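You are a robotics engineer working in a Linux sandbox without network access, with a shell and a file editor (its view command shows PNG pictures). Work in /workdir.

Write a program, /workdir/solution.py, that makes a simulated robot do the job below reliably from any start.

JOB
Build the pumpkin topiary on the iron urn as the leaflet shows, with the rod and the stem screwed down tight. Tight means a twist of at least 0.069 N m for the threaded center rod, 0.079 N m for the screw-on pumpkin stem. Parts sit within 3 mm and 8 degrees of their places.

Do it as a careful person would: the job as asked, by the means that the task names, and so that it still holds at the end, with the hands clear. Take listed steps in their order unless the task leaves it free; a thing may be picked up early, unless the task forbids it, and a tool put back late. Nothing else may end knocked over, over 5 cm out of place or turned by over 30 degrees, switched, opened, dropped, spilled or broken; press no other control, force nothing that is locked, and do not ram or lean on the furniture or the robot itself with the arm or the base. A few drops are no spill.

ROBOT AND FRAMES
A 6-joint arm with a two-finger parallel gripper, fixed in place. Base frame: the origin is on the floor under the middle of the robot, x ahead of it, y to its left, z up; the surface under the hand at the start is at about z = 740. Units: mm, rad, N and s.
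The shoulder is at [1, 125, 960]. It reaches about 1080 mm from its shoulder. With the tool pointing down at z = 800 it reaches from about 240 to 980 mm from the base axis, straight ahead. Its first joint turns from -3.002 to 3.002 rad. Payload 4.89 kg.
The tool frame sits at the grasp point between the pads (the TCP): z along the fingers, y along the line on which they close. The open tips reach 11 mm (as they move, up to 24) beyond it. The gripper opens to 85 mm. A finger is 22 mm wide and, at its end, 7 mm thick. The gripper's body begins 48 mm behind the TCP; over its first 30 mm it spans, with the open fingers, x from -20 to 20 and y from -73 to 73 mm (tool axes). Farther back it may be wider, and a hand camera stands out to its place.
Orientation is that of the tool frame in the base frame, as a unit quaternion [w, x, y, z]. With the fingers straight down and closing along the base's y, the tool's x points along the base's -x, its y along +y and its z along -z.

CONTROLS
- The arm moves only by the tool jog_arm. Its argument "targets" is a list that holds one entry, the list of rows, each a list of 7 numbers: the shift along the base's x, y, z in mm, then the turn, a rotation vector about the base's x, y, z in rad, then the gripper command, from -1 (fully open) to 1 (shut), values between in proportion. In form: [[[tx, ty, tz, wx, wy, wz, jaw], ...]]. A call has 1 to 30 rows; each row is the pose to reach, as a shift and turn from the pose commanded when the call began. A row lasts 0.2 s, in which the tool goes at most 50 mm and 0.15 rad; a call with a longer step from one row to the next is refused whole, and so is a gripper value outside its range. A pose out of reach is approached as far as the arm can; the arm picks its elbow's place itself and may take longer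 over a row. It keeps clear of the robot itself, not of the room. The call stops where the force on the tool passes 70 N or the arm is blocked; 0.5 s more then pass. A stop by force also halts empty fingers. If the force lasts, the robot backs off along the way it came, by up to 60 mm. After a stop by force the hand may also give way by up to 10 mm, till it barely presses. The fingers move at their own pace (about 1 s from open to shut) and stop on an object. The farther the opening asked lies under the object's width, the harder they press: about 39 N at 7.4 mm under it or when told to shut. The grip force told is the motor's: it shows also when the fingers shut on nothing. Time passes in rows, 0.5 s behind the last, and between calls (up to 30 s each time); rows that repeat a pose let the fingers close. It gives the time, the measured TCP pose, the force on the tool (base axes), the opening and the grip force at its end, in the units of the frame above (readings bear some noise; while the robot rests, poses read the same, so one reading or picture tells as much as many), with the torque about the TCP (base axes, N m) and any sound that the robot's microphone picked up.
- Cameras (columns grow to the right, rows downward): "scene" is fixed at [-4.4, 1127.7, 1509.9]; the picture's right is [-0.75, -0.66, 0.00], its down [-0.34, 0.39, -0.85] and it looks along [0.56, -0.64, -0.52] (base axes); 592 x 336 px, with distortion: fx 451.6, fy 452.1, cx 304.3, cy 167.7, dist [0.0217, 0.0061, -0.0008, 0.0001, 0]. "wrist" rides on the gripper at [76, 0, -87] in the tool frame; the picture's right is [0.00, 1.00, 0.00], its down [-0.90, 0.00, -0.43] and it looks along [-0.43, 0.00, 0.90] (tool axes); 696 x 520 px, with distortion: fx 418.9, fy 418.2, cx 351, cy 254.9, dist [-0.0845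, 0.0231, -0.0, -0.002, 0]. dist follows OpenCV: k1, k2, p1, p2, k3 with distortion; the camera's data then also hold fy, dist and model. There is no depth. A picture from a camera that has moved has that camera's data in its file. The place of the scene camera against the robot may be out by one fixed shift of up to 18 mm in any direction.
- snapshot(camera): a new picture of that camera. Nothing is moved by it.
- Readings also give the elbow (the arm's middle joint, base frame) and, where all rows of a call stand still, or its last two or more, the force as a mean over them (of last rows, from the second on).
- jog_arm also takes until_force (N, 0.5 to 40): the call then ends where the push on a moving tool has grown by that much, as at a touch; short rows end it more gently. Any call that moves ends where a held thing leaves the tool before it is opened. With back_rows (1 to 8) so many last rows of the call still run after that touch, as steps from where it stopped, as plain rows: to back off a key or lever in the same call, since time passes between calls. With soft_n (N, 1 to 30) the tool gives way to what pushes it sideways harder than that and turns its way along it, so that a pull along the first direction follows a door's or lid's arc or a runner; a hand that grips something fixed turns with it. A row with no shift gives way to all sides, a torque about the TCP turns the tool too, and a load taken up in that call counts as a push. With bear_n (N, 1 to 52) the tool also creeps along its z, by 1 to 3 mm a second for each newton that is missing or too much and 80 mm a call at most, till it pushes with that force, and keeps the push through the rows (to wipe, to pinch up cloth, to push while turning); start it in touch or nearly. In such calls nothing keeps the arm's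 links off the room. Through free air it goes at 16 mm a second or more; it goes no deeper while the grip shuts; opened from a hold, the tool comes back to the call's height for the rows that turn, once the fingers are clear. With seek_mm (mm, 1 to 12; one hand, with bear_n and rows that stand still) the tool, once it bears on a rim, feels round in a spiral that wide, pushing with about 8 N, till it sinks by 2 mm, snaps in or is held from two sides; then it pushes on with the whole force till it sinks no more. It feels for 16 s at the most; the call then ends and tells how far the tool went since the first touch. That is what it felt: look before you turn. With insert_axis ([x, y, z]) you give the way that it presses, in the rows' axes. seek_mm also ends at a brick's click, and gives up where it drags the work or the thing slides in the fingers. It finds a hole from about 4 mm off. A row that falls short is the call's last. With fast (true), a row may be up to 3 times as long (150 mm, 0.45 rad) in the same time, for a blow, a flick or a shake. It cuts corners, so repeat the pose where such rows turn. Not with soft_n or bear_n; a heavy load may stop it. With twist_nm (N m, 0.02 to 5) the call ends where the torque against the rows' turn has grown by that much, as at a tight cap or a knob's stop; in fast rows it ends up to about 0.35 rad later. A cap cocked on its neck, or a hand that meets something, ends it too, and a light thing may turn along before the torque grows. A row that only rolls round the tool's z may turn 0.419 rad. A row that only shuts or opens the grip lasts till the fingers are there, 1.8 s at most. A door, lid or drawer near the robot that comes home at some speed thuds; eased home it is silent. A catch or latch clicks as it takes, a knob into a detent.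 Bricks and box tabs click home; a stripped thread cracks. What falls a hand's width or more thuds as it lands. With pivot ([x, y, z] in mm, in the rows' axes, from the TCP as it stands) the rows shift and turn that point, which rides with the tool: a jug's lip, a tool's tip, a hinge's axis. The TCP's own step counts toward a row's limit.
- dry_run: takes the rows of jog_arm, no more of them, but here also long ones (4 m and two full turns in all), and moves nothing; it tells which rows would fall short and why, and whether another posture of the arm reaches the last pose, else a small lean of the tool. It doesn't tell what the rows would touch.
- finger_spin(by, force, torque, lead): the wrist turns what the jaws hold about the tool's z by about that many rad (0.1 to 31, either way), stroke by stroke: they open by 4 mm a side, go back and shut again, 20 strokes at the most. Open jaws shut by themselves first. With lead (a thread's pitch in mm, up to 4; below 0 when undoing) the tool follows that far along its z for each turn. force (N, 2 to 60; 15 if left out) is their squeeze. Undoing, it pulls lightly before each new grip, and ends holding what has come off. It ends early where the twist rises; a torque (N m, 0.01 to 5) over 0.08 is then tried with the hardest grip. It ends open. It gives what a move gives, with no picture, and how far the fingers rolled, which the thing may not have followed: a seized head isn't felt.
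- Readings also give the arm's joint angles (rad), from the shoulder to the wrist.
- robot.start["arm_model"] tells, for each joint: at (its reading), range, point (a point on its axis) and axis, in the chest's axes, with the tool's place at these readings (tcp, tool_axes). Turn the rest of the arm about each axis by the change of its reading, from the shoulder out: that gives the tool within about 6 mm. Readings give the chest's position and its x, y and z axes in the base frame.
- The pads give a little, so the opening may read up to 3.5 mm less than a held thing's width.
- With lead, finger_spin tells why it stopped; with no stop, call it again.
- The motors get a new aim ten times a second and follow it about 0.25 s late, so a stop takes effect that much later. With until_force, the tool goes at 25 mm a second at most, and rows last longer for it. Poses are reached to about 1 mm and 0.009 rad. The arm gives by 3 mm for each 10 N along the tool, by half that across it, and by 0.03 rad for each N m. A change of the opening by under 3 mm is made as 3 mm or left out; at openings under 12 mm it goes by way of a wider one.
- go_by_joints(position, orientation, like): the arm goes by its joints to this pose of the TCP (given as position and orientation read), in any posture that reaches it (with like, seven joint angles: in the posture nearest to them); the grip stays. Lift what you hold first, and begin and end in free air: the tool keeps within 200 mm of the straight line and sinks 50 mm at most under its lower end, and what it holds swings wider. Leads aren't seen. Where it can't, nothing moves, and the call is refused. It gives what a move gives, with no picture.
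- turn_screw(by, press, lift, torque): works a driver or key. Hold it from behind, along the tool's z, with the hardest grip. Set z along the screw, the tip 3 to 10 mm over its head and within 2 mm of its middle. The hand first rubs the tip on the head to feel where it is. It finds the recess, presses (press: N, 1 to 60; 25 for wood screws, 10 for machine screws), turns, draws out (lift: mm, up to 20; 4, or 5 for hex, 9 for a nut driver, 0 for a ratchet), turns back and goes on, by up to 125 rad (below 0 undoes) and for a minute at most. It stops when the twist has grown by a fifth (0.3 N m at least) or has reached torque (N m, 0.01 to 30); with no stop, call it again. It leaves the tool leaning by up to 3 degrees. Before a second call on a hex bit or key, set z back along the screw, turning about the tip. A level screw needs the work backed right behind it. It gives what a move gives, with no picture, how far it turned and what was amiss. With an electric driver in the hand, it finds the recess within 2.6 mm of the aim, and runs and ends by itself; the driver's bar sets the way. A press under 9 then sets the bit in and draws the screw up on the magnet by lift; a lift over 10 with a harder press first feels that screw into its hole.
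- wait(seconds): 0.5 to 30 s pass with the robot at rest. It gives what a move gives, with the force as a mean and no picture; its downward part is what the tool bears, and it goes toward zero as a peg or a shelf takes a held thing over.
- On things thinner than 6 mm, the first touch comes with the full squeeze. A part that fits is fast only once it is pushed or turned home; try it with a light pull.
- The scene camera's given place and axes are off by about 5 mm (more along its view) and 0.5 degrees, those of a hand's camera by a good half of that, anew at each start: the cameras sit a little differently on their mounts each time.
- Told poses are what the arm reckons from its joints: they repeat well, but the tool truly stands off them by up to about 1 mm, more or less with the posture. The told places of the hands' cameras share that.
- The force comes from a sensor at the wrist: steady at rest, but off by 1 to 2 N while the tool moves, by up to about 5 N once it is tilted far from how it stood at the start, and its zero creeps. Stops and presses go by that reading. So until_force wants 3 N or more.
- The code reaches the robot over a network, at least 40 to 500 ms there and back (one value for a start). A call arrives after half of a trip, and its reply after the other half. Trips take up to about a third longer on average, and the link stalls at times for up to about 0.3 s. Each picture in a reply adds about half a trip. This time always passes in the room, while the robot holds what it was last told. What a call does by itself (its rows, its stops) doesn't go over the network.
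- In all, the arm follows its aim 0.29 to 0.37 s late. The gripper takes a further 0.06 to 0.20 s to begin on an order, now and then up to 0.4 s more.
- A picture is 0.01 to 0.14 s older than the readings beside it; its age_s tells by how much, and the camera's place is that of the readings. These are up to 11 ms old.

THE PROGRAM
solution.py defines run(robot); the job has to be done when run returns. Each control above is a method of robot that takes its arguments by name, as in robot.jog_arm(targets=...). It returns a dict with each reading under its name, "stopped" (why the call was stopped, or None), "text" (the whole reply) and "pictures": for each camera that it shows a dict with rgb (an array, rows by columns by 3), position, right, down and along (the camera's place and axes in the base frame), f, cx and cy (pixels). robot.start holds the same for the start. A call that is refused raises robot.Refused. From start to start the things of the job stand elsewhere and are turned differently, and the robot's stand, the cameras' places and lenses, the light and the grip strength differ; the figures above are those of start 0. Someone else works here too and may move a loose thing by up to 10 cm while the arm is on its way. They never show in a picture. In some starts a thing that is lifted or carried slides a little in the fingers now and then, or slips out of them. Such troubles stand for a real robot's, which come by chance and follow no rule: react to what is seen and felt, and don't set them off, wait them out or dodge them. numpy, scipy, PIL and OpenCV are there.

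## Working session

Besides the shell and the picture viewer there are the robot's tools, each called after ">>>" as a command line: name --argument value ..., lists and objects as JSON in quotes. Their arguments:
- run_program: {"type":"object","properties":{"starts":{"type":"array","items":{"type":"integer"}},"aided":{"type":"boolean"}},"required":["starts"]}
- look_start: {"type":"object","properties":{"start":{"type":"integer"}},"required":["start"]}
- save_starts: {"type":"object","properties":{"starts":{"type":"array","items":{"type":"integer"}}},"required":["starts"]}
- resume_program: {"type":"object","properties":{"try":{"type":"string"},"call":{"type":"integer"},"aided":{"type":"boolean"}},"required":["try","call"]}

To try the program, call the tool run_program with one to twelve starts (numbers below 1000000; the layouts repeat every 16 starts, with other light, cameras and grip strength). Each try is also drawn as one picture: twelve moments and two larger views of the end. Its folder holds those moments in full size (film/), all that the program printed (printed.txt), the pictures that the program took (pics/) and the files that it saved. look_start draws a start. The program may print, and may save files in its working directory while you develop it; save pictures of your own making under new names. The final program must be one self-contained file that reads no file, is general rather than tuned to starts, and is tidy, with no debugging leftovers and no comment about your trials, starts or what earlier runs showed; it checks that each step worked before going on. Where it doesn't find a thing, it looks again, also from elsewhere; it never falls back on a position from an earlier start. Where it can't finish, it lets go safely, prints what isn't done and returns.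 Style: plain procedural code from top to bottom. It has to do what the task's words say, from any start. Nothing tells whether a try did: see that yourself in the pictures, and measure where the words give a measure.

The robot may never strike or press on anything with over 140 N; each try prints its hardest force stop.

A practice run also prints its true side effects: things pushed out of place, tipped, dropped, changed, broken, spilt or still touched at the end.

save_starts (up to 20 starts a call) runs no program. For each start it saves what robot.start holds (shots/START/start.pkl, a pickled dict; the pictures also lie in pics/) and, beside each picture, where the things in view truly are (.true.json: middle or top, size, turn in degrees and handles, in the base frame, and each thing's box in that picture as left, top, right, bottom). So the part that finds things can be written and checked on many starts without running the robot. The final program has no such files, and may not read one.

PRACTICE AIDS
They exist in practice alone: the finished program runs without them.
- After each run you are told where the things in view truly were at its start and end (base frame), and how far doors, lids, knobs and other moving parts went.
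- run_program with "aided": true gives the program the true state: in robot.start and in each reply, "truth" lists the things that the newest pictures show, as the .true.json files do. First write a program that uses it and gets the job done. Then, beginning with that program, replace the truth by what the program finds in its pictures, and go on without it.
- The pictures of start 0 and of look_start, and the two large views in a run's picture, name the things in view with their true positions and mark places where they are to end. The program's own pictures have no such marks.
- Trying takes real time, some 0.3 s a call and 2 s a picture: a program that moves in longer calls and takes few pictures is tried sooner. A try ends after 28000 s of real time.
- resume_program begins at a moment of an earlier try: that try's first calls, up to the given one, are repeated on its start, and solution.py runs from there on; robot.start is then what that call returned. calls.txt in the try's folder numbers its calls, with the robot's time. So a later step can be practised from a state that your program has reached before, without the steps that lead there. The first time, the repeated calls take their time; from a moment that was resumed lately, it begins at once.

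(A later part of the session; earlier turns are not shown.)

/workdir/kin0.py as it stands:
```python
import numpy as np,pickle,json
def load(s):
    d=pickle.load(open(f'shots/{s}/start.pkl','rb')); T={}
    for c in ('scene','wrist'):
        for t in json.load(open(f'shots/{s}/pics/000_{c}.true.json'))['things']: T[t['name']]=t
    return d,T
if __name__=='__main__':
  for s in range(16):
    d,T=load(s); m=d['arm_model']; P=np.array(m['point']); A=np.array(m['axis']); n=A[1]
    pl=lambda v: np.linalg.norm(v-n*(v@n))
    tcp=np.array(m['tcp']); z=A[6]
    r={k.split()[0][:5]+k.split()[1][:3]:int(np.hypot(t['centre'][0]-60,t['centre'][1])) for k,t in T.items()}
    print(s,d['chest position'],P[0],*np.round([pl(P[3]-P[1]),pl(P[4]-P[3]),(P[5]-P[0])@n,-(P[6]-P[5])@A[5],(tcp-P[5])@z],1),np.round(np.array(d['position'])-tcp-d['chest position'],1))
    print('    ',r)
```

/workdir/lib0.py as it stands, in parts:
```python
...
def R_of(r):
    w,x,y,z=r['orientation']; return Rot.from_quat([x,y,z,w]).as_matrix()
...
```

```bash
mkdir -p /workdir/src; cd /workdir; cat > src/00_head.py <<'EOF'
"""Builds the pumpkin topiary: rod, three pumpkins with two leaf collars between them, stem.

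Units are mm, rad, N and N m. A part's pose is its foot (the middle of its underside) and
its axis (from the foot to the top). A tool pose is a position p and a rotation matrix R.
"""
from types import SimpleNamespace

import cv2
import numpy as np
from scipy.ndimage import map_coordinates
from scipy.optimize import least_squares
from scipy.spatial import ConvexHull
from scipy.spatial.transform import Rotation

UP = np.array([0.0, 0.0, 1.0])
TABLE_Z = 740.0

# Radius and height of each thing.
SIZE = {
    "urn": (46.0, 80.0), "holder": (42.0, 35.0), "rod": (6.0, 141.0), "stem": (12.5, 32.0),
    "orange": (29.0, 44.0), "green": (29.0, 9.0), "white": (25.0, 38.0),
    "red": (26.0, 9.0), "blue": (21.0, 32.0),
}
NAME = {
    "urn": "iron urn", "holder": "rod holder", "rod": "center rod", "stem": "stem",
    "orange": "orange pumpkin", "green": "green collar", "white": "white pumpkin",
    "red": "red collar", "blue": "blue pumpkin",
}
STACK = ("orange", "green", "white", "red", "blue")  # the leaflet's steps 3 to 7
MOSS_HEIGHT = 72.0  # the urn's bed, on which rod and stack stand

# What the program has found out and last commanded.
state = SimpleNamespace()


class Setback(Exception):
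    """A step did not go as planned; it may be tried again."""


# ---------------------------------------------------------------- geometry

def unit(v):
    return v / np.linalg.norm(v, axis=-1, keepdims=True)


def level(angle):
    """The horizontal unit vector(s) with this heading."""
    angle = np.asarray(angle, float)
    return np.stack([np.cos(angle), np.sin(angle), np.zeros_like(angle)], -1)


def dot(a, b):
    return (a * b).sum(-1)


def turn_matrix(vector):
    return Rotation.from_rotvec(vector).as_matrix()


def turn_vector(matrix):
    return Rotation.from_matrix(matrix).as_rotvec()


def lean(heading, tilt):
    """Tool rotation(s) with level jaws and the camera's side toward heading.

    The fingers point tilt off straight down, toward heading: a positive tilt puts the
    camera above the hand.
    """
    heading, tilt = np.broadcast_arrays(np.asarray(heading, float), np.asarray(tilt, float))
    ahead, c, s = level(heading), np.cos(tilt)[..., None], np.sin(tilt)[..., None]
    x, z = c * ahead + s * UP, s * ahead - c * UP
    return np.stack([x, np.cross(z, x), z], -1)


def on_table(xy, height=0.0):
    return np.array([xy[0], xy[1], TABLE_Z + height])


EOF
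cat > src/10_arm.py <<'EOF'
# ---------------------------------------------------------------- the arm and the hand

JOINT_LOW = np.array([-2.9, -1.2, 0.16, 0.2, 0.45, -2.92])
JOINT_HIGH = np.array([2.9, 1.85, 2.75, 4.2, 2.6, 2.92])
FULL_OPENING = 85.2
PAD_HALF_WIDTH = 11.0


def read_arm(start):
    """The first axis' place and the link lengths, from the robot's own description."""
    model = start["arm_model"]
    point, axis = np.array(model["point"]), np.array(model["axis"])
    upper, fore = (np.linalg.norm(np.cross(point[b] - point[a], axis[1])) for a, b in ((1, 3), (3, 4)))
    return SimpleNamespace(
        base=point[0] + np.round(start["chest position"]), upper=upper, fore=fore,
        side=(point[5] - point[0]) @ axis[1], link=(point[5] - point[6]) @ axis[5],
        hand=(np.array(model["tcp"]) - point[5]) @ axis[6])


def forward(q):
    """For joint angles q: the tool pose, the elbow, the forearm's end and the wrist's corner."""
    arm = state.arm
    swing, shoulder, elbow, pitch, yaw, roll = (q[..., i, None] for i in range(6))
    ahead = level(swing[..., 0])
    left = np.cross(UP, ahead)
    bend = shoulder + elbow
    at_elbow = arm.base + arm.upper * (np.sin(shoulder) * ahead + np.cos(shoulder) * UP)
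    fore_end = at_elbow + arm.fore * (np.sin(bend) * ahead + np.cos(bend) * UP)
    link = np.cos(bend - pitch) * ahead - np.sin(bend - pitch) * UP
    corner = fore_end + arm.side * left
    z = np.cos(yaw) * left + np.sin(yaw) * np.cross(left, link)
    x = -np.cos(roll) * link - np.sin(roll) * np.cross(z, link)
    p = corner + arm.link * link + arm.hand * z
    return p, np.stack([x, np.cross(z, x), z], -1), at_elbow, fore_end, corner


def inverse(p, R):
    """Elbow-up joint angles for tool pose(s), and how far each is from a joint's limit."""
    arm = state.arm
    z = R[..., 2]
    wrist = p - arm.hand * z - arm.base
    radius = np.maximum(np.hypot(wrist[..., 0], wrist[..., 1]), arm.side)
    swing = np.arctan2(wrist[..., 1], wrist[..., 0]) - np.arcsin(arm.side / radius)
    ahead = level(swing)
    left = np.cross(UP, ahead)
    link = unit(np.cross(z, left) + 1e-9)
    fore_end = wrist - arm.link * link
    out, up = dot(fore_end, ahead), fore_end[..., 2]
    cosine = (out ** 2 + up ** 2 - arm.upper ** 2 - arm.fore ** 2) / (2 * arm.upper * arm.fore)
    elbow = np.arccos(np.clip(cosine, -1, 1))
    shoulder = np.arctan2(out, up) - np.arctan2(arm.fore * np.sin(elbow), arm.upper + arm.fore * np.cos(elbow))
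    pitch = shoulder + elbow + np.arctan2(link[..., 2], dot(link, ahead))
    yaw = np.arccos(np.clip(dot(z, left), -1, 1))
    roll = np.arctan2(-dot(R[..., 0], np.cross(z, link)), -dot(R[..., 0], link))
    q = np.stack(np.broadcast_arrays(swing, shoulder, elbow, pitch, yaw, roll), -1)
    return q, np.minimum(q - JOINT_LOW, JOINT_HIGH - q).min(-1)


def tip_reach(opening):
    """How far the fingertips reach beyond the TCP; they swing on links 57 mm long."""
    return np.sqrt(57.15 ** 2 - (opening / 2 - 5.8) ** 2) - 32.8


def hand_balls(opening):
    """The hand as balls (x, y, z, radius) in the tool frame."""
    tip, half = tip_reach(opening), opening / 2
    balls = [(0, 0, z, 40) for z in range(-135, -280, -28)]
    balls += [(0, y, -70, 22) for y in (-20, 0, 20)] + [(0, 0, -112, 40)]
    balls += [(-41, y, z, 16) for y in (-7, 7) for z in (-90, -103)]
    balls += [(81, 0, -98, 21), (55, 0, -111, 10)]
    for side in (-1, 1):
        balls += [(x, side * (half + 4), tip - back, 4.5) for x in (-7, 7) for back in (4, 15, 26)]
        balls += [(0, side * (half + 12), tip - 42, 17), (0, side * (half * 0.6 + 31), -50, 19),
                  (0, side * (half * 0.4 + 37), -72, 19)]
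    return np.array(balls, float)


def part_balls(name, foot, axis):
    """A part as balls."""
    radius, height = SIZE[name]
    if height > 2 * radius:
        steps = np.linspace(radius, height - radius, 1 + int(height / radius / 1.5))
        return np.array([[*(foot + s * axis), radius] for s in steps])
    across = unit(np.cross(axis, np.eye(3)[np.argmin(np.abs(axis))]))
    rim = turn_matrix(np.outer(np.arange(12) * np.pi / 6, axis)) @ across * (radius - height / 2)
    return np.column_stack([foot + axis * height / 2 + rim, np.full(12, height / 2)])


EOF
cat > src/30_see.py <<'EOF'
# ---------------------------------------------------------------- pictures

def camera_of(picture):
    """Place and axes (as columns) of the camera that took the picture."""
    place = np.array(picture["position"], float)
    return place, np.column_stack([picture["right"], picture["down"], picture["along"]])


def to_pixels(view, points):
    local = (np.asarray(points, float) - view.place) @ view.axes
    depth = np.maximum(local[..., 2], 1e-3)
    x, y = local[..., 0] / depth, local[..., 1] / depth
    k1, k2, p1, p2, k3 = view.dist
    r = np.minimum(x * x + y * y, 2.0)
    gain = 1 + r * (k1 + r * (k2 + r * k3))
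    u = x * gain + 2 * p1 * x * y + p2 * (r + 2 * x * x)
    v = y * gain + p1 * (r + 2 * y * y) + 2 * p2 * x * y
    return np.stack([view.matrix[0, 0] * u + view.matrix[0, 2], view.matrix[1, 1] * v + view.matrix[1, 2]], -1)


def to_rays(view, pixels):
    flat = cv2.undistortPoints(np.asarray(pixels, float).reshape(-1, 1, 2), view.matrix, view.dist)[:, 0]
    return unit(np.column_stack([flat, np.ones(len(flat))]) @ view.axes.T)


def to_level(view, pixels, z):
    """Where the rays through these pixels meet the level z."""
    rays = to_rays(view, pixels)
    return view.place + rays * ((z - view.place[2]) / np.minimum(rays[:, 2:], -1e-3))


def sample(image, pixels, outside=0.0):
    return map_coordinates(image, [pixels[..., 1], pixels[..., 0]], order=1, cval=outside, output=float)


def disc(radius):
    return cv2.getStructuringElement(cv2.MORPH_ELLIPSE, (2 * int(radius) + 1,) * 2)


def table_tint(red, blue, light):
    """The table's tint: the greenest of the tints that fill a good part of the picture."""
    lit = (light > np.percentile(light, 90) - 0.7) & (blue > -0.4)
    counts, red_edges, blue_edges = np.histogram2d(red[lit], blue[lit], 100, [(-0.5, 0.5)] * 2)
    counts = cv2.GaussianBlur(counts, (0, 0), 1.2)
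    peaks = np.argwhere((counts == cv2.dilate(counts, np.ones((5, 5)))) & (counts > 0.15 * counts.max()))
    i, j = peaks[np.argmin(peaks[:, 0])]
    return red_edges[i] + 0.005, blue_edges[j] + 0.005


def make_view(picture, tint=None):
    """A picture with its camera, and each pixel's redness, blueness and lightness.

    All three are logarithms, taken against the table, so light and colour cast cancel.
    """
    view = SimpleNamespace(dist=np.array(picture["dist"], float))
    view.place, view.axes = camera_of(picture)
    view.matrix = np.array([[picture["f"], 0, picture["cx"]], [0, picture["fy"], picture["cy"]], [0, 0, 1.0]])
    view.rgb = picture["rgb"].astype(np.float32)
    logs = np.log(cv2.GaussianBlur(view.rgb, (0, 0), 0.9) + 8)
    red, blue, light = logs[..., 0] - logs[..., 1], logs[..., 2] - logs[..., 1], logs[..., 1]
    view.tint = tint or table_tint(red, blue, light)
    view.red, view.blue = red - view.tint[0], blue - view.tint[1]
    alike = (np.abs(view.red) < 0.045) & (np.abs(view.blue) < 0.08) & (light > np.percentile(light, 90) - 1.0)
    view.light = light - (np.median(light[alike]) if alike.mean() > 0.02 else np.percentile(light, 80))
    view.table = cv2.medianBlur((alike & (view.light > -0.6)).astype(np.uint8), 5)
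    return view


def colour_mask(view, name):
    red, blue, light = view.red, view.blue, view.light
    if name in ("orange", "red"):
        mask = red > 0.42
    elif name in ("green", "urn"):
        mask = (blue < -0.28) & (red < 0.14)
    elif name == "blue":
        mask = blue > 0.2
    elif name == "white":
        mask = (red > 0.06) & (red < 0.18) & (blue > -0.1) & (blue < 0.15) & (light > -0.6)
    elif name == "holder":
        mask = (red > 0.18) & (red < 0.42) & (blue < -0.12) & (light > -0.6)
    else:
        mask = (red > 0.15) & (red < 0.5) & (blue < -0.08) & (light < -0.55)
    return cv2.morphologyEx(mask.astype(np.uint8), cv2.MORPH_OPEN, disc(1))


# For each thing: redness and blueness, the height of its coloured part, and that part's
# area seen from above and from the side.
LOOKS = {
    "urn": (0.04, -0.52, 72, 5500, 0), "holder": (0.26, -0.23, 28, 3600, 1500),
    "orange": (0.68, -0.44, 22, 2500, 2000), "green": (-0.14, -0.55, 5, 2200, 400),
    "white": (0.11, 0.03, 19, 1850, 1500), "red": (1.04, -0.17, 5, 1750, 350),
    "blue": (-0.04, 0.42, 16, 1300, 1050), "stem": (0.27, -0.17, 11, 560, 480),
}


def blobs(view, name):
    """Patches of this thing's colour and size that lie on the table, best first."""
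    red, blue, height, top_area, side_area = LOOKS[name]
    count, labels, stats, _ = cv2.connectedComponentsWithStats(colour_mask(view, name))
    found = []
    for label in range(1, count):
        if stats[label, cv2.CC_STAT_AREA] < 12:
            continue
        patch = labels == label
        pixels = np.argwhere(patch)[:, ::-1]
        hull = cv2.convexHull(pixels.astype(np.int32))[:, 0]
        filled = cv2.fillConvexPoly(np.zeros(patch.shape, np.uint8), hull, 1)
        middle = np.argwhere(filled).mean(0)[::-1]
        point = to_level(view, middle, TABLE_Z + height)[0]
        sight = point - view.place
        depth = sight @ view.axes[:, 2]
        scale, steep = depth / view.matrix[0, 0], -unit(sight)[2]
        area = filled.sum() * scale ** 2 * depth / np.linalg.norm(sight)
        flat = name in ("urn", "holder", "green", "red")
        expected = (top_area * steep + side_area * np.sqrt(1 - steep ** 2) if flat
                    else side_area + (top_area - side_area) * steep ** 2)
        tint_miss = np.hypot((np.median(view.red[patch]) - red) / 0.08, (np.median(view.blue[patch]) - blue) / 0.12)
        size = area / max(expected, 1.0)
        if not (0.35 < size < 1.7 and tint_miss < (3 if red > 0.5 else 1.6) and depth < 2500):
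            continue
        gap = 14 if name == "urn" else 5
        inner, outer = (cv2.dilate(filled, disc(max(2, mm / scale))) for mm in (gap, gap + 12))
        around = view.table[outer > inner].mean() if (outer > inner).any() else 0.0
        if around > 0.3:
            found.append(SimpleNamespace(point=point, patch=patch, size=size, around=around,
                                         score=around - abs(np.log(size)) - 0.1 * tint_miss))
    return sorted(found, key=lambda blob: -blob.score)


EOF
cat > t_coarse.py <<'EOF'
import sys,time,glob
exec(''.join(open(f'src/{n}.py').read() for n in ('00_head','10_arm','30_see')))
from kin0 import load
KEY={'urn':'cast','holder':'threaded','orange':'orange','green':'green','white':'white','red':'red leaf','blue':'blue','stem':'stem'}
t0=time.time(); errs=[]
for s in range(76):
    d,T=load(s); state.arm=read_arm(d)
    q=np.array(d['joint angles'])[[0,1,3,4,5,6]]; p,R=forward(q)[:2]; q2,m=inverse(p,R)
    assert np.abs(q2-q).max()<1e-6 and np.linalg.norm(p-d['position'])<1.5,(p,d['position'])
    for cn in ('scene','wrist'):
        v=make_view(d['pictures'][cn]); msg=[]
        for n,k in KEY.items():
            c=[t['centre'] for nn,t in T.items() if k in nn]
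            if not c: continue
            B=blobs(v,n)
            if not B:
                if cn=='scene': msg.append(f'{n}:none')
                continue
            e=np.linalg.norm(B[0].point[:2]-c[0][:2]); errs.append(e)
            if e>40: msg.append(f'{n}:WRONG {e:.0f} size {B[0].size:.2f} ar {B[0].around:.2f} at {B[0].point.round()} n={len(B)}')
        if msg: print(s,cn,np.round(v.tint,2),msg)
print(time.time()-t0,np.percentile(errs,[50,90,99]))
EOF
python3 t_coarse.py
```

```text
1 scene [-0.09 -0.12] ['stem:none']
2 wrist [-0.02 -0.2 ] ['white:WRONG 472 size 1.66 ar 0.82 at [ 203. -704.  759.] n=3']
7 scene [-0.03 -0.14] ['white:WRONG 712 size 0.94 ar 0.60 at [1316.   63.  759.] n=6']
9 wrist [-0.09 -0.18] ['white:WRONG 681 size 0.66 ar 0.39 at [346.  12. 759.] n=1']
17 scene [-0.01 -0.21] ['stem:WRONG 163 size 0.41 ar 0.40 at [704. 284. 751.] n=1']
18 wrist [-0.02 -0.14] ['white:WRONG 525 size 1.40 ar 0.49 at [1046. -259.  759.] n=1']
22 scene [-0.02 -0.14] ['stem:none']
25 wrist [-0.04 -0.18] ['white:WRONG 575 size 0.86 ar 0.48 at [342. 289. 759.] n=2']
28 wrist [-0.02 -0.2 ] ['white:WRONG 285 size 1.10 ar 0.47 at [ 356. -920.  759.] n=2']
33 wrist [-0.02 -0.18] ['white:WRONG 292 size 0.94 ar 0.44 at [911. 543. 759.] n=2']
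34 wrist [-0.01 -0.2 ] ['white:WRONG 129 size 0.48 ar 0.99 at [ 765. -538.  759.] n=1']
36 wrist [-0.06 -0.14] ['white:WRONG 354 size 1.05 ar 0.58 at [987.  16. 759.] n=1']
39 wrist [-0.04 -0.14] ['white:WRONG 863 size 0.73 ar 0.65 at [ 847. -290.  759.] n=1']
41 scene [-0.04 -0.16] ['white:WRONG 678 size 1.31 ar 0.60 at [ 798. 1068.  759.] n=4']
41 wrist [-0.02 -0.18] ['white:WRONG 578 size 0.56 ar 0.48 at [339. 512. 759.] n=1']
46 scene [-0.02 -0.15] ['white:WRONG 536 size 0.96 ar 0.53 at [1142.  621.  759.] n=3']
50 wrist [-0.08 -0.16] ['white:WRONG 329 size 0.44 ar 0.51 at [ 882. -374.  759.] n=1', 'stem:WRONG 861 size 1.61 ar 0.65 at [1067.  255.  751.] n=2']
52 scene [-0.06 -0.14] ['stem:WRONG 136 size 1.57 ar 0.38 at [740. 131. 751.] n=1']
55 wrist [-0.03 -0.12] ['white:WRONG 442 size 0.73 ar 0.48 at [390. 467. 759.] n=2']
56 wrist [-0.06 -0.14] ['stem:WRONG 154 size 1.32 ar 0.93 at [752. 385. 751.] n=1']
57 scene [-0.02 -0.2 ] ['holder:WRONG 46 size 1.05 ar 1.00 at [857. 327. 768.] n=1']
61 wrist [-0.02 -0.14] ['white:WRONG 532 size 0.91 ar 0.35 at [276. 179. 759.] n=2']
62 scene [-0.03 -0.12] ['holder:WRONG 48 size 1.04 ar 0.77 at [741. 292. 768.] n=1']
63 scene [-0.02 -0.14] ['urn:WRONG 44 size 0.88 ar 0.41 at [723. 407. 812.] n=1', 'holder:WRONG 54 size 1.03 ar 0.83 at [719. 283. 768.] n=1', 'green:WRONG 45 size 0.73 ar 0.91 at [751. 158. 745.] n=1', 'stem:WRONG 44 size 0.43 ar 0.94 at [618. 241. 751.] n=1']
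63 wrist [-0.08 -0.12] ['stem:WRONG 89 size 1.04 ar 0.45 at [729. 260. 751.] n=2']
65 wrist [-0.08 -0.14] ['white:WRONG 653 size 0.37 ar 0.48 at [296. 674. 759.] n=1']
69 wrist [-0.06 -0.14] ['white:WRONG 318 size 1.43 ar 0.92 at [402. -11. 759.] n=3', 'stem:WRONG 102 size 1.28 ar 0.50 at [849. 197. 751.] n=3']
70 wrist [-0.04 -0.14] ['stem:WRONG 300 size 0.69 ar 0.51 at [683.  73. 751.] n=2']
72 wrist [-0.02 -0.2 ] ['stem:WRONG 501 size 1.40 ar 0.42 at [ 837. -261.  751.] n=1']
73 wrist [-0.06 -0.18] ['white:WRONG 262 size 0.48 ar 0.49 at [1041.  175.  759.] n=1', 'stem:WRONG 628 size 0.47 ar 0.40 at [ 437. -253.  751.] n=1']
29.375077486038208 [ 10.79640332  25.47533298 531.18994451]
```

```bash
cd /workdir; python3 -c "
import numpy as np,pickle,glob
from kin0 import load
from lib0 import R_of
np.set_printoptions(precision=4,suppress=True,linewidth=200)
def m(c,r):
    R=R_of(r); return R.T@(c['position']-np.array(r['position'])),R.T@c['along'],R.T@c['right']
for s in range(6):
    d,T=load(s); print(s,*m(d['pictures']['wrist'],d))
for f in sorted(glob.glob('runs/003_start6/[urw]*.pkl')):
    c,r,_=pickle.load(open(f,'rb')); print(f[-14:],*m(c,r))
"
```

```text
0 [ 75.4  -1.  -86.4] [-0.429   0.0007  0.9033] [ 0.0004  1.     -0.0005]
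1 [ 77.0996  -0.181  -86.6004] [-0.4306 -0.0007  0.9025] [-0.0002  1.      0.0008]
2 [ 76.7   0.6 -86.6] [-0.4292 -0.0006  0.9033] [0.0014 1.     0.0014]
3 [ 77.1987  -0.828  -86.7987] [-0.4287  0.0013  0.9035] [ 0.0012  1.     -0.0009]
4 [ 77.302   -1.0188 -86.698 ] [-0.4311  0.      0.9023] [-0.0012  1.     -0.0007]
5 [ 76.5  -1.  -86.5] [-0.43   -0.0005  0.9028] [-0.0005  1.      0.0004]
6/rod_side.pkl [ 75.9705  -0.8676 -86.254 ] [-0.4323  0.0029  0.9017] [ 0.003   1.     -0.0018]
t6/rod_top.pkl [ 75.8721  -0.7516 -86.6484] [-0.4326 -0.0001  0.9016] [0.0033 1.     0.0016]
6/urn_side.pkl [ 76.2065  -0.8571 -86.4482] [-0.4319 -0.0007  0.902 ] [0.0021 1.     0.0017]
t6/urn_top.pkl [ 75.5986  -0.7512 -86.7   ] [-0.431   0.0003  0.9023] [0.0038 1.     0.0015]
rt6/w5_0.5.pkl [ 75.9027  -0.6458 -87.7006] [-0.4283 -0.001   0.9037] [0.0027 0.9999 0.0023]
tart6/w5_0.pkl [ 75.9027  -0.7281 -87.6439] [-0.4283 -0.001   0.9037] [0.0027 0.9999 0.0023]
tart6/w5_1.pkl [ 75.9027  -0.6458 -87.7006] [-0.4283 -0.001   0.9037] [0.0027 0.9999 0.0023]
```

```bash
cd /workdir; cat > src/20_plan.py <<'EOF'
# ---------------------------------------------------------------- keeping clear

LEAFLET_WIDTH, LEAFLET_HEIGHT, LEAFLET_DEPTH = 420.0, 268.0, 200.0
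LEAFLET_SLOPE = np.radians(64)


def posts(name):
    """The room that a thing takes up, as upright cylinders (x, y, radius, top)."""
    thing = state.things[name]
    radius, height = SIZE[name]
    x, y, z = thing.foot
    if name == "urn":
        return [(x, y, radius, z + height - 4), (x, y, 56, z + 14)]
    if thing.axis[2] > 0.9:
        return [(x, y, radius + (2 if name == "rod" else 0), z + height)]
    return [(bx, by, r, bz + r) for bx, by, bz, r in part_balls(name, thing.foot, thing.axis)]


def body_balls(q, hand):
    """Middles and radii of the balls that stand for hand, wrist and forearm."""
    p, R, at_elbow, fore_end, corner = forward(q)
    wrist = p - state.arm.hand * R[..., 2]
    links = [corner + s * (wrist - corner) for s in (-0.2, 0.2, 0.6)]
    links += [fore_end + s * (corner - fore_end) for s in (-0.15, 0.15, 0.45, 0.75)]
    links += [fore_end + s * (at_elbow - fore_end) for s in (0.1, 0.2, 0.3, 0.42, 0.55, 0.7)]
    middles = np.concatenate([p[:, None] + hand[:, :3] @ R.transpose(0, 2, 1), np.stack(links, 1)], 1)
    return middles, np.concatenate([hand[:, 3], np.full(len(links), 46.0)])


def leaflet_gap(points):
    """The distance of points from the leaflet, a wedge on the table."""
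    if state.leaflet is None:
        return np.where(np.hypot(points[..., 0], points[..., 1]) > 500, points[..., 2] - TABLE_Z - LEAFLET_HEIGHT, 999)
    middle, back = state.leaflet
    offset = points - middle
    depth, height = offset @ back, offset[..., 2]
    beside = np.abs(offset @ np.cross(UP, back)) - LEAFLET_WIDTH / 2
    face = np.max([height * np.cos(LEAFLET_SLOPE) - depth * np.sin(LEAFLET_SLOPE), -depth,
                   height - LEAFLET_HEIGHT, depth - LEAFLET_DEPTH], 0)
    return np.hypot(np.maximum(face, 0), np.maximum(beside, 0)) + np.minimum(np.maximum(face, beside), 0)


def clearance(q, hand, skip=()):
    """For each row of joint angles, the least gap between the robot and the room.

    The things named in skip may come near the hand, though not near the arm.
    """
    middles, radii = body_balls(np.atleast_2d(q), hand)
    gaps = middles[..., 2] - TABLE_Z - radii
    gaps[:, :len(hand)] += np.where(hand[:, 2] > -30, 60, 0)  # fingertips and their load go down to the table
    gaps = np.minimum(gaps, leaflet_gap(middles) - radii - 4)
    inside = -(middles[..., :2] @ state.room[:, :2].T + state.room[:, 2]).max(-1)
    gaps = np.minimum(gaps, inside - radii - 10)
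    for name in state.things:
        first = len(hand) if name in skip else 0
        for x, y, radius, top in posts(name):
            out = np.hypot(middles[:, first:, 0] - x, middles[:, first:, 1] - y) - radius
            over = middles[:, first:, 2] - top
            gap = np.hypot(np.maximum(out, 0), np.maximum(over, 0)) + np.minimum(np.maximum(out, over), 0)
            gaps[:, first:] = np.minimum(gaps[:, first:], gap - radii[first:])
    return gaps.min(1)


def present_hand():
    """The balls of the hand as it is now, with what it holds."""
    balls = hand_balls(state.reply["opening"])
    if state.held:
        balls = np.vstack([balls, part_balls(state.held.name, state.held.foot, state.held.axis)])
    return balls


def travel_cost(a, b):
    return np.linalg.norm((b - a) * [700, 600, 400, 250, 250, 100], axis=-1)


def between(a, b, step=18.0):
    return np.linspace(a, b, 2 + int(travel_cost(a, b) / step))


def find_route(start, goal):
    """Joint way points from start to goal that keep clear, by way of raised poses if need be."""
    hand = present_hand()
    ends = clearance(np.array([start, goal]), hand)

    def clear(a, b, least):
        return clearance(between(a, b), hand).min() >= least

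    def exits(q, least):
        p, R = forward(q)[:2]
        inward = -unit((p - state.arm.base) * [1, 1, 0])
        found = [q]
        for rise in (50, 120, 200, 280, 360):
            for pull in (0, 60, 160, 320):
                via, slack = inverse(p + rise * UP + pull * inward, R)
                if slack > 0 and clear(q, via, least) and clearance(via, hand)[0] > 25:
                    found.append(via)
        return found

    if clear(start, goal, min(25, ends.min() - 1)) and (ends.min() > 25 or travel_cost(start, goal) < 130):
        return [start, goal]
    pairs = [(a, b) for a in exits(start, min(20, ends[0] - 2)) for b in exits(goal, min(20, ends[1] - 2))]
    pairs.sort(key=lambda ab: travel_cost(start, ab[0]) + travel_cost(*ab) + travel_cost(ab[1], goal))
    for a, b in pairs:
        if clear(a, b, 25):
            return [start, a, b, goal]
    raise Setback("no clear way for the arm")


def rate_poses(points, R, hand, skip=()):
    """For tool rotations R, each to be taken through the poses points[0], points[1] ...:
    the least clearance (far below zero if out of reach) and a cost of the posture."""
    q, slack = inverse(np.asarray(points), np.broadcast_to(R, (len(points), *R.shape)))
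    slack = slack.min(0)
    gap = np.full(len(R), -999.0)
    reached = slack > 0
    if reached.any():
        gap[reached] = np.min([clearance(stage[reached], hand, skip) for stage in q], 0)
    cost = 60 * np.maximum(0.2 - slack, 0) + 0.004 * travel_cost(joints(), q[-1])
    return gap, cost


# ---------------------------------------------------------------- moving

def joints():
    return np.array(state.reply["joint angles"])[[0, 1, 3, 4, 5, 6]]


def tool_pose():
    w, x, y, z = state.reply["orientation"]
    return np.array(state.reply["position"], float), Rotation.from_quat([x, y, z, w]).as_matrix()


def send(rows, **options):
    """One call of jog_arm; rows are (shift, turn) from the commanded pose."""
    targets = [[*map(float, shift), *map(float, turn), float(state.jaw)] for shift, turn in rows]
    state.reply = state.robot.jog_arm(targets=[targets], **options)
    return state.reply["stopped"]


def follow(poses, **options):
    """Goes through the tool poses, one a row, and tells why it stopped early, if it did."""
    p, R = tool_pose()
    while poses:
        count = min(len(poses), 16)
        rows = [(to - p, turn_vector(to_R @ R.T)) for to, to_R in poses[:count]]
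        p, R = poses[count - 1]
        poses = poses[count:]
        stopped = send(rows if poses else rows + rows[-1:], **options)
        if stopped:
            return stopped
        if np.linalg.norm(tool_pose()[0] - p) > 8:
            return "the arm fell short"
    return None


def line(goal, goal_R=None, step=30.0, **options):
    """Moves the tool in a straight line."""
    p, R = tool_pose()
    turn = np.zeros(3) if goal_R is None else turn_vector(goal_R @ R.T)
    count = 1 + int(max(np.linalg.norm(goal - p) / step, np.linalg.norm(turn) / 0.12))
    return follow([(p + s * (goal - p), turn_matrix(s * turn) @ R) for s in np.arange(1, count + 1) / count], **options)


def travel(goal, goal_R):
    """Moves the tool to a pose by a clear route."""
    q, slack = inverse(goal, goal_R)
    if slack < -0.03:
        raise Setback("the pose is out of reach")
    route = find_route(joints(), q)
    path_p, path_R = forward(np.vstack([between(a, b, 4.0) for a, b in zip(route, route[1:])]))[:2]
    steps = np.maximum(np.linalg.norm(np.diff(path_p, axis=0), axis=1) / 40,
                       Rotation.from_matrix(path_R[1:] @ path_R[:-1].transpose(0, 2, 1)).magnitude() / 0.125)
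    done = np.concatenate([[0], np.cumsum(steps)])
    picks = np.searchsorted(done, np.linspace(0, done[-1], 2 + int(done[-1]))[1:-1])
    stopped = follow([(path_p[i], path_R[i]) for i in picks] + [(goal, goal_R)])
    if stopped:
        raise Setback(f"stopped on the way ({stopped})")


def set_jaws(opening):
    """Drives the jaws toward an opening (0 grips with full force) and gives the opening reached."""
    state.jaw = float(np.clip(1 - 2 * opening / FULL_OPENING, -1, 1))
    send([(np.zeros(3), np.zeros(3))] * 2)
    return state.reply["opening"]


EOF
cat > src/35_room.py <<'EOF'
# ---------------------------------------------------------------- the room

CELL = 5.0
GRID = np.stack(np.meshgrid(*[np.arange(-1400, 1400, CELL)] * 2, [TABLE_Z], indexing="ij"), -1)[:, :, 0]


def note_table(view):
    """Adds what the view shows of the table top to the map; the walls lie outside of it."""
    count, labels, stats, _ = cv2.connectedComponentsWithStats(cv2.morphologyEx(view.table, cv2.MORPH_OPEN, disc(3)))
    if count < 2:
        return
    table = labels == 1 + np.argmax(stats[1:, cv2.CC_STAT_AREA])
    paper = colour_mask(view, "white")
    pixels = to_pixels(view, GRID)
    facing = unit(GRID - view.place) @ view.axes[:, 2] > 0.6
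    state.table_map |= facing & (sample(table.astype(np.uint8), pixels) > 0.5)
    state.paper_map |= facing & (sample(paper, pixels) > 0.5)
    outline = cv2.convexHull(GRID[state.table_map][:, :2].astype(np.float32))[:, 0]
    state.room = ConvexHull(np.vstack([outline, 200 * level(np.arange(8) * np.pi / 4)[:, :2]])).equations
    state.table_edges = ConvexHull(outline).equations


def find_leaflet():
    """The middle of the leaflet's lower edge and the way it leans back, or None.

    That edge is as long as the leaflet is wide, with paper behind it and bare table
    before it and at both ends.
    """
    table = state.table_map.astype(np.float32)
    paper = (state.paper_map & ~state.table_map).astype(np.float32)
    size, half = len(table), int(LEAFLET_WIDTH / 2 / CELL)
    best, best_score = None, 2.2
    for degrees in np.arange(0, 360, 1.5):
        back = level(np.radians(degrees))
        side = np.cross(UP, back)
        warp = np.array([[side[1], back[1], 0], [side[0], back[0], 0]])
        warp[:, 2] = (size / 2) * (1 - warp[:, :2].sum(1))
        bare, white = (cv2.warpAffine(layer, warp, (size, size), flags=cv2.INTER_LINEAR | cv2.WARP_INVERSE_MAP)
                       for layer in (table, paper))

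        def mean(layer, depth, width, behind, beside=0):
            return np.roll(cv2.blur(layer, (width, depth)), (-behind, -beside), (0, 1))

        ends = mean(bare, 9, 5, 4, half + 3) + mean(bare, 9, 5, 4, -half - 3)
        score = mean(bare, 5, 2 * half + 1, -3) + mean(white - bare, 5, 2 * half + 1, 2) + ends / 2
        row, column = np.unravel_index(np.argmax(score), score.shape)
        if score[row, column] > best_score:
            best_score = score[row, column]
            best = on_table(CELL * ((row - 0.5 - size / 2) * back + (column - size / 2) * side)), back
    return best


def viewpoint(point, distance):
    """A tool pose whose camera sees the point from that far, as steeply as the arm can."""
    heading, tilt = (a.ravel() for a in np.meshgrid(np.radians(np.arange(0, 360, 10)), np.radians(np.arange(-40, 41, 5))))
    R = lean(heading, tilt)
    sight = np.radians(17)  # off the fingers' line: the middle of what they leave free
    p = point - R @ (CAMERA_MOUNT + distance * np.array([-np.sin(sight), 0, np.cos(sight)]))
    gap, cost = rate_poses([p], R, present_hand())
    cost = cost + 40 * np.abs(tilt - sight) + np.where(gap > 30, 0, np.inf)
    best = np.argmin(cost)
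    if np.isinf(cost[best]):
        raise Setback("no place to look from")
    return p[best], R[best]


EOF
python3 - <<'EOF'
import re
s=open('/workdir/src/00_head.py').read()
s=s.replace("TABLE_Z = 740.0\n","TABLE_Z = 740.0\nCAMERA_MOUNT = np.array([76.0, 0.0, -87.0])  # the hand camera's place in the tool frame\n")
open('/workdir/src/00_head.py','w').write(s)
EOF
cat > x_cal.py <<'EOF'
import pickle
def run(robot):
    state.robot=robot; state.reply=robot.start; state.arm=read_arm(robot.start); state.jaw=-1.0; state.held=None; state.things={}; state.leaflet=None
    state.table_map=np.zeros(GRID.shape[:2],bool); state.paper_map=state.table_map.copy()
    v=make_view(robot.start['pictures']['scene']); note_table(v)
    P={n:B[0].point for n in LOOKS for B in [blobs(v,n)] if B and n not in('white','stem')}
    mid=np.mean(list(P.values()),0); mid[2]=740
    log=[]
    def shot(tag,cmd=None):
        r=robot.snapshot(camera='wrist'); log.append((tag,r['pictures']['wrist'],{k:x for k,x in state.reply.items() if k!='pictures'},cmd,r.get('truth'))); return r['pictures']['wrist']
    for pt in (mid,P['orange'],P['green']):
        pt=on_table(pt); travel(*viewpoint(pt,480)); note_table(make_view(shot('survey')))
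    state.leaflet=find_leaflet(); print(state.leaflet)
    T={t['name']:t for t in robot.start['truth']}
    for n,k in {'urn':'cast','holder':'threaded','rod':'threaded','orange':'orange','green':'green','white':'white','red':'red leaf','blue':'blue'}.items():
        for nn,t in T.items():
            if k in nn: state.things[n]=SimpleNamespace(foot=on_table(t['centre'],5 if n=='rod' else 0),axis=UP)
    urn=state.things['urn'].foot+72*UP
    rad=np.arctan2(urn[1],urn[0]-60)
    for h,t,dz in [(180,0,70),(120,0,70),(60,0,70),(20,0,70),(120,0,70),(180,0,70),(240,0,70),(300,0,70),(180,0,70),(180,0,150),(90,0,150),(270,0,150),(180,0,190),(180,-30,70),(40,40,100),(90,40,100),(90,40,150),(60,50,150),(-60,40,150),(180,0,70)]:
        R=lean(rad+np.radians(h),np.radians(t)); p=urn+dz*UP-(50 if t>0 else 0)*level(rad+np.radians(h))
        q,sl=inverse(p,R)
        if sl<0 or clearance(q,present_hand())[0]<10: print('skip',h,t,dz); continue
        travel(p,R); shot(('cal',h,t,dz),(p,R)); print(h,t,dz,(tool_pose()[0]-p).round(1),turn_vector(tool_pose()[1]@R.T).round(4),(forward(joints())[0]-p).round(1))
    pickle.dump(log,open('log.pkl','wb'))
EOF
cat src/00_head.py src/10_arm.py src/20_plan.py src/30_see.py src/35_room.py x_cal.py > solution.py
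```

```text
(no output)
```

>>> run_program --starts '[3,0]' --aided true

```text
start 3: the program crashed; ended at 58 s after 34 calls; force stops 0; side effects: none; picture: runs/011_start3/film.png
truly, at the start (base frame, mm): cast iron urn middle [511.0, 432.0, 780.0], turned -122.0 degrees; large orange stacking pumpkin middle [622.0, 570.0, 762.0], turned -142.0 degrees; green leaf collar middle [637.0, 172.0, 744.0], turned 16.0 degrees; medium white stacking pumpkin middle [548.0, 270.0, 759.0], turned -80.0 degrees; red leaf collar middle [833.0, 620.0, 744.0], turned 35.0 degrees; small blue stacking pumpkin middle [673.0, 387.0, 756.0], turned -108.0 degrees; threaded center rod middle [689.0, 266.0, 815.0], turned -97.0 degrees; screw-on pumpkin stem middle [531.0, 165.0, 750.0], turned -61.0 degrees; rod holder middle [689.0, 266.0, 757.0], turned -97.0 degrees; topiary leaflet middle [925.0, 275.0, 873.0], turned -97.0 degrees
truly, at the end (base frame, mm): cast iron urn middle [511.0, 432.0, 780.0], turned -122.0 degrees; large orange stacking pumpkin middle [622.0, 570.0, 762.0], turned -142.0 degrees; green leaf collar middle [637.0, 172.0, 744.0], turned 16.0 degrees; medium white stacking pumpkin middle [548.0, 270.0, 759.0], turned -80.0 degrees; red leaf collar middle [833.0, 620.0, 744.0], turned 35.0 degrees; small blue stacking pumpkin middle [673.0, 387.0, 756.0], turned -108.0 degrees; threaded center rod middle [689.0, 266.0, 815.0], turned -97.0 degrees; screw-on pumpkin stem middle [531.0, 165.0, 750.0], turned -61.0 degrees; rod holder middle [689.0, 266.0, 757.0], turned -97.0 degrees
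(array([831.6680433 , 283.87411956, 740.        ]), array([ 0.99144486, -0.13052619,  0.        ]))
180 0 70 [-0.8 -0.1 -0.5] [ 0.      0.     -0.0014] [-0.5 -0.1 -0.6]
120 0 70 [ 0.6  0.  -0.2] [0.     0.     0.0043] [0.6 0.5 0.3]
60 0 70 [-0.2 -0.7  0.9] [0.     0.     0.0007] [-0.4 -0.1  1.1]
20 0 70 [0.  1.3 0.2] [ 0.      0.     -0.0074] [-0.1  1.5  0.8]
120 0 70 [-0.2 -0.4 -0.5] [0.     0.     0.0023] [-0.5 -0.1 -0.6]
180 0 70 [-0.2 -0.3 -0.4] [0.0019 0.0007 0.0023] [-0.3 -0.9 -0.8]
240 0 70 [1.  0.1 0.1] [ 0.0012  0.0016 -0.0021] [1.4 0.1 0.8]
300 0 70 [-0.1 -0.6  0.5] [ 0.004  -0.0006  0.0004] [-0.1 -0.8  0.4]
180 0 70 [-0.4  0.2 -0.1] [-0.0026  0.0011 -0.0014] [-0.2  0.9  0.6]
180 0 150 [-0.6  0.4  0.1] [-0.0019 -0.0007 -0.0014] [-0.9  0.4 -0.1]
90 0 150 [ 0.7  0.1 -0.8] [ 0.0055 -0.0024  0.0013] [ 0.6  0.2 -1.3]
270 0 150 [ 0.2 -0.2  0.3] [0.0008 0.0018 0.0058] [ 0.1 -0.7 -0.2]
Traceback (most recent call last):
  File "solution.py", line 573, in run
    travel(p,R); shot(('cal',h,t,dz),(p,R)); print(h,t,dz,(tool_pose()[0]-p).round(1),turn_vector(tool_pose()[1]@R.T).round(4),(forward(joints())[0]-p).round(1))
    ~~~~~~^^^^^
  File "solution.py", line 343, in travel
    stopped = follow([(path_p[i], path_R[i]) for i in picks] + [(goal, goal_R)])
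  File "solution.py", line 316, in follow
    stopped = send(rows if poses else rows + rows[-1:], **options)
  File "solution.py", line 304, in send
    state.reply = state.robot.jog_arm(targets=[targets], **options)
                  ~~~~~~~~~~~~~~~~~~~^^^^^^^^^^^^^^^^^^^^^^^^^^^^^^
Refused: row 1 steps farther than a row can; nothing moved

start 0: the program crashed; ended at 64 s after 35 calls; force stops 0; side effects: none; picture: runs/011_start0/film.png
truly, at the start (base frame, mm): cast iron urn middle [655.0, 389.0, 780.0], turned 179.0 degrees; large orange stacking pumpkin middle [715.0, 553.0, 762.0], turned -163.0 degrees; green leaf collar middle [711.0, 74.0, 744.0], turned -53.0 degrees; medium white stacking pumpkin middle [854.0, 77.0, 759.0], turned 33.0 degrees; red leaf collar middle [816.0, 498.0, 744.0], turned -83.0 degrees; small blue stacking pumpkin middle [687.0, 664.0, 756.0], turned -15.0 degrees; threaded center rod middle [739.0, 191.0, 815.0], turned -96.0 degrees; screw-on pumpkin stem middle [563.0, 254.0, 750.0], turned -100.0 degrees
truly, at the end (base frame, mm): cast iron urn middle [655.0, 389.0, 780.0], turned 179.0 degrees; large orange stacking pumpkin middle [715.0, 553.0, 762.0], turned -163.0 degrees; green leaf collar middle [711.0, 74.0, 744.0], turned -53.0 degrees; medium white stacking pumpkin middle [854.0, 77.0, 759.0], turned 33.0 degrees; red leaf collar middle [816.0, 498.0, 744.0], turned -83.0 degrees; small blue stacking pumpkin middle [687.0, 664.0, 756.0], turned -15.0 degrees; threaded center rod middle [739.0, 191.0, 815.0], turned -96.0 degrees; screw-on pumpkin stem middle [563.0, 254.0, 750.0], turned -100.0 degrees; rod holder middle [739.0, 191.0, 757.0], turned -96.0 degrees; topiary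 leaflet middle [1021.0, 464.0, 873.0], turned -75.0 degrees
(array([931.5767018 , 437.60267214, 740.        ]), array([0.95881973, 0.28401534, 0.        ]))
180 0 70 [ 0.3 -0.6 -0.4] [-0.0033 -0.0031 -0.0013] [ 0.7 -1.4 -0.3]
120 0 70 [-0.5  0.  -0.6] [-0.001   0.0044  0.002 ] [-0.1  0.1 -0.6]
60 0 70 [0.7 0.2 0.3] [ 0.0015 -0.0042  0.004 ] [1.  0.1 0.7]
20 0 70 [-0.2 -0.3  0.4] [-0.0036  0.0027 -0.0017] [ 0.8 -0.6  1.5]
120 0 70 [-0.2 -0.2  0.4] [-0.0019  0.0005  0.    ] [ 0.3 -0.3  0.8]
180 0 70 [-0.6  0.3 -0.7] [-0.0019 -0.0006 -0.0032] [-0.8  0.3 -0.5]
240 0 70 [ 0.3 -0.1  0.2] [0.    0.    0.004] [ 0.7 -0.1  1. ]
300 0 70 [ 0.4 -0.1  0.2] [-0.0019  0.0005 -0.0043] [ 0.9 -0.5  1. ]
180 0 70 [ 0.4  0.3 -0.7] [-0.0019 -0.0006  0.0031] [ 0.7 -0.6 -1. ]
180 0 150 [-1.   0.4  0.8] [-0.0019 -0.0006  0.0031] [-0.6  0.9  1.6]
90 0 150 [ 0.5 -0.3 -0.9] [ 0.0035 -0.0019 -0.0053] [ 1. -1. -1.]
270 0 150 [0.  0.  0.4] [ 0.0046  0.0043 -0.0009] [ 0.4 -0.4 -0.3]
Traceback (most recent call last):
  File "solution.py", line 573, in run
    travel(p,R); shot(('cal',h,t,dz),(p,R)); print(h,t,dz,(tool_pose()[0]-p).round(1),turn_vector(tool_pose()[1]@R.T).round(4),(forward(joints())[0]-p).round(1))
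    ~~~~~~^^^^^
  File "solution.py", line 343, in travel
    stopped = follow([(path_p[i], path_R[i]) for i in picks] + [(goal, goal_R)])
  File "solution.py", line 316, in follow
    stopped = send(rows if poses else rows + rows[-1:], **options)
  File "solution.py", line 304, in send
    state.reply = state.robot.jog_arm(targets=[targets], **options)
                  ~~~~~~~~~~~~~~~~~~~^^^^^^^^^^^^^^^^^^^^^^^^^^^^^^
Refused: row 1 steps farther than a row can; nothing moved
```

```bash
cd /workdir; python3 - <<'EOF'
s=open('src/20_plan.py').read()
a=s.index("    path_p, path_R = forward(np.vstack"); b=s.index("    if stopped:\n        raise Setback(f\"stopped on the way")
s=s[:a]+'''    path = np.vstack([between(a, b, 5.0) for a, b in zip(route, route[1:])])
    path_p, path_R = forward(path)[:2]
    steps = np.maximum(np.linalg.norm(np.diff(path_p, axis=0), axis=1) / 42,
                       Rotation.from_matrix(path_R[1:] @ path_R[:-1].transpose(0, 2, 1)).magnitude() / 0.13)
    done = np.concatenate([[0], np.cumsum(steps)])
    marks = np.linspace(0, done[-1], 2 + int(done[-1]))[1:-1]
    rows = np.column_stack([np.interp(marks, done, angles) for angles in path.T])
    stopped = follow(list(zip(*forward(rows)[:2])) + [(goal, goal_R)])
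'''+s[b:]
open('src/20_plan.py','w').write(s)
s=open('x_cal.py').read()
s=s.replace("def run(robot):","""def run(robot):
    cmd=[np.array(robot.start['position']),None]
    jog=robot.jog_arm
    class W:
        start=robot.start; snapshot=staticmethod(robot.snapshot)
        @staticmethod
        def jog_arm(targets,**k):
            r=np.array(targets[0][-1]); cmd[0]=cmd[0]+r[:3]; cmd[1]=turn_matrix(r[3:6])@cmd[1]; return jog(targets=targets,**k)
    state.reply=robot.start; cmd[1]=tool_pose()[1]; robot=W""").replace("def shot(tag,cmd=None)","def shot(tag,c=None)").replace("},cmd,r.get","},list(cmd),r.get")
s=s.replace("(tool_pose()[0]-p).round(1),turn_vector(tool_pose()[1]@R.T).round(4),(forward(joints())[0]-p).round(1)","(tool_pose()[0]-cmd[0]).round(1),turn_vector(tool_pose()[1]@cmd[1].T).round(3)")
open('x_cal.py','w').write(s)
EOF
cat src/00_head.py src/10_arm.py src/20_plan.py src/30_see.py src/35_room.py x_cal.py > solution.py
```

```text
(no output)
```

>>> run_program --starts '[3,0]' --aided true

```text
start 3: the program ran to its end; ended at 91 s after 53 calls; force stops 0; side effects: none; picture: runs/012_start3/film.png
truly, at the start (base frame, mm): cast iron urn middle [511.0, 432.0, 780.0], turned -122.0 degrees; large orange stacking pumpkin middle [622.0, 570.0, 762.0], turned -142.0 degrees; green leaf collar middle [637.0, 172.0, 744.0], turned 16.0 degrees; medium white stacking pumpkin middle [548.0, 270.0, 759.0], turned -80.0 degrees; red leaf collar middle [833.0, 620.0, 744.0], turned 35.0 degrees; small blue stacking pumpkin middle [673.0, 387.0, 756.0], turned -108.0 degrees; threaded center rod middle [689.0, 266.0, 815.0], turned -97.0 degrees; screw-on pumpkin stem middle [531.0, 165.0, 750.0], turned -61.0 degrees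; rod holder middle [689.0, 266.0, 757.0], turned -97.0 degrees; topiary leaflet middle [925.0, 275.0, 873.0], turned -97.0 degrees
truly, at the end (base frame, mm): cast iron urn middle [511.0, 432.0, 780.0], turned -122.0 degrees; large orange stacking pumpkin middle [622.0, 570.0, 762.0], turned -142.0 degrees; medium white stacking pumpkin middle [548.0, 270.0, 759.0], turned -80.0 degrees; red leaf collar middle [833.0, 620.0, 744.0], turned 35.0 degrees; small blue stacking pumpkin middle [673.0, 387.0, 756.0], turned -108.0 degrees; threaded center rod middle [689.0, 266.0, 815.0], turned -97.0 degrees; screw-on pumpkin stem middle [531.0, 165.0, 750.0], turned -61.0 degrees; rod holder middle [689.0, 266.0, 757.0], turned -97.0 degrees; topiary leaflet middle [925.0, 275.0, 873.0], turned -97.0 degrees
(array([831.6680433 , 283.87411956, 740.        ]), array([ 0.99144486, -0.13052619,  0.        ]))
180 0 70 [-0.2  0.  -0.1] [ 0.    -0.004 -0.002]
120 0 70 [-0.1 -0.2  0.1] [ 0.005 -0.003  0.004]
60 0 70 [-0.2 -0.3 -0.6] [ 0.006 -0.001  0.002]
20 0 70 [-0.1 -0.5 -0. ] [0.004 0.    0.002]
120 0 70 [ 0.2 -0.5 -0.1] [ 0.    -0.001  0.002]
180 0 70 [ 0.4 -0.4 -0.3] [ 0.003 -0.001  0.001]
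240 0 70 [ 0.5 -0.1 -0.4] [0.004 0.001 0.002]
300 0 70 [-0.  -0.4 -0.1] [-0.002 -0.001  0.004]
180 0 70 [-0.3 -0.4  0.2] [-0.003 -0.001  0.005]
180 0 150 [0.2 0.1 0.3] [0.002 0.001 0.005]
90 0 150 [-0.   0.1 -0. ] [ 0.004 -0.001  0.006]
270 0 150 [ 0.1 -0.5  0.3] [-0.004  0.001 -0.001]
180 0 190 [ 0.8  0.  -0.2] [ 0.001 -0.001  0.001]
180 -30 70 [-0.1 -0.7 -0.1] [-0.004  0.002  0.   ]
40 40 100 [ 0.1  0.1 -0.1] [ 0.001  0.003 -0.   ]
90 40 100 [ 0.1 -0.4 -0.1] [ 0.004 -0.001  0.002]
90 40 150 [0.2 0.3 0.4] [ 0.003  0.    -0.   ]
60 50 150 [-0.5 -0.1  0.6] [0.004 0.    0.004]
-60 40 150 [-0.2  0.3 -0.1] [-0.005  0.    -0.   ]
180 0 70 [ 0.  -0.5 -0.5] [-0.001 -0.     0.001]

start 0: the program ran to its end; ended at 99 s after 54 calls; force stops 0; side effects: none; picture: runs/012_start0/film.png
truly, at the start (base frame, mm): cast iron urn middle [655.0, 389.0, 780.0], turned 179.0 degrees; large orange stacking pumpkin middle [715.0, 553.0, 762.0], turned -163.0 degrees; green leaf collar middle [711.0, 74.0, 744.0], turned -53.0 degrees; medium white stacking pumpkin middle [854.0, 77.0, 759.0], turned 33.0 degrees; red leaf collar middle [816.0, 498.0, 744.0], turned -83.0 degrees; small blue stacking pumpkin middle [687.0, 664.0, 756.0], turned -15.0 degrees; threaded center rod middle [739.0, 191.0, 815.0], turned -96.0 degrees; screw-on pumpkin stem middle [563.0, 254.0, 750.0], turned -100.0 degrees
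truly, at the end (base frame, mm): cast iron urn middle [655.0, 389.0, 780.0], turned 179.0 degrees; large orange stacking pumpkin middle [715.0, 553.0, 762.0], turned -163.0 degrees; green leaf collar middle [711.0, 74.0, 744.0], turned -53.0 degrees; medium white stacking pumpkin middle [854.0, 77.0, 759.0], turned 33.0 degrees; red leaf collar middle [816.0, 498.0, 744.0], turned -83.0 degrees; small blue stacking pumpkin middle [687.0, 664.0, 756.0], turned -15.0 degrees; threaded center rod middle [739.0, 191.0, 815.0], turned -96.0 degrees; screw-on pumpkin stem middle [563.0, 254.0, 750.0], turned -100.0 degrees; rod holder middle [739.0, 191.0, 757.0], turned -96.0 degrees; topiary leaflet middle [1021.0, 464.0, 873.0], turned -75.0 degrees
(array([931.5767018 , 437.60267214, 740.        ]), array([0.95881973, 0.28401534, 0.        ]))
180 0 70 [-0.5 -0.2 -0.6] [-0.    -0.001  0.002]
120 0 70 [-0.4 -0.  -0.2] [ 0.003  0.001 -0.002]
60 0 70 [ 0.   0.3 -0.1] [ 0.002  0.    -0.001]
20 0 70 [-0.2 -0.   0.2] [ 0.004 -0.     0.005]
120 0 70 [ 0.  -0.2 -0.6] [ 0.004  0.003 -0.003]
180 0 70 [ 0.3 -0.4 -0.5] [ 0.005 -0.    -0.   ]
240 0 70 [ 0.2 -0.1 -0.3] [ 0.003 -0.002  0.002]
300 0 70 [ 0.2  0.1 -0.1] [ 0.    -0.     0.002]
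180 0 70 [-0.4  0.1 -0.1] [-0.001  0.004 -0.001]
180 0 150 [ 0.3 -0.  -0. ] [ 0.001  0.002 -0.004]
90 0 150 [ 0.4 -0.1 -0.2] [ 0.    -0.005  0.002]
270 0 150 [ 0.4 -0.4 -0. ] [ 0.001 -0.001 -0.003]
180 0 190 [ 0.3 -0.2  0.2] [-0.    -0.003 -0.004]
180 -30 70 [-0.2  0.2  0.1] [-0.     0.001  0.   ]
40 40 100 [-0.1 -0.2 -0.6] [-0.003  0.003 -0.001]
90 40 100 [-0.   0.2  0.2] [ 0.002 -0.005  0.001]
90 40 150 [-0.1  0.5 -0. ] [ 0.003 -0.002  0.002]
60 50 150 [ 0.4  0.2 -0. ] [-0.003 -0.004  0.002]
-60 40 150 [ 0.2  0.9 -0.5] [-0.001 -0.     0.001]
180 0 70 [-0.2  0.2 -0.5] [-0.001  0.005  0.002]
```

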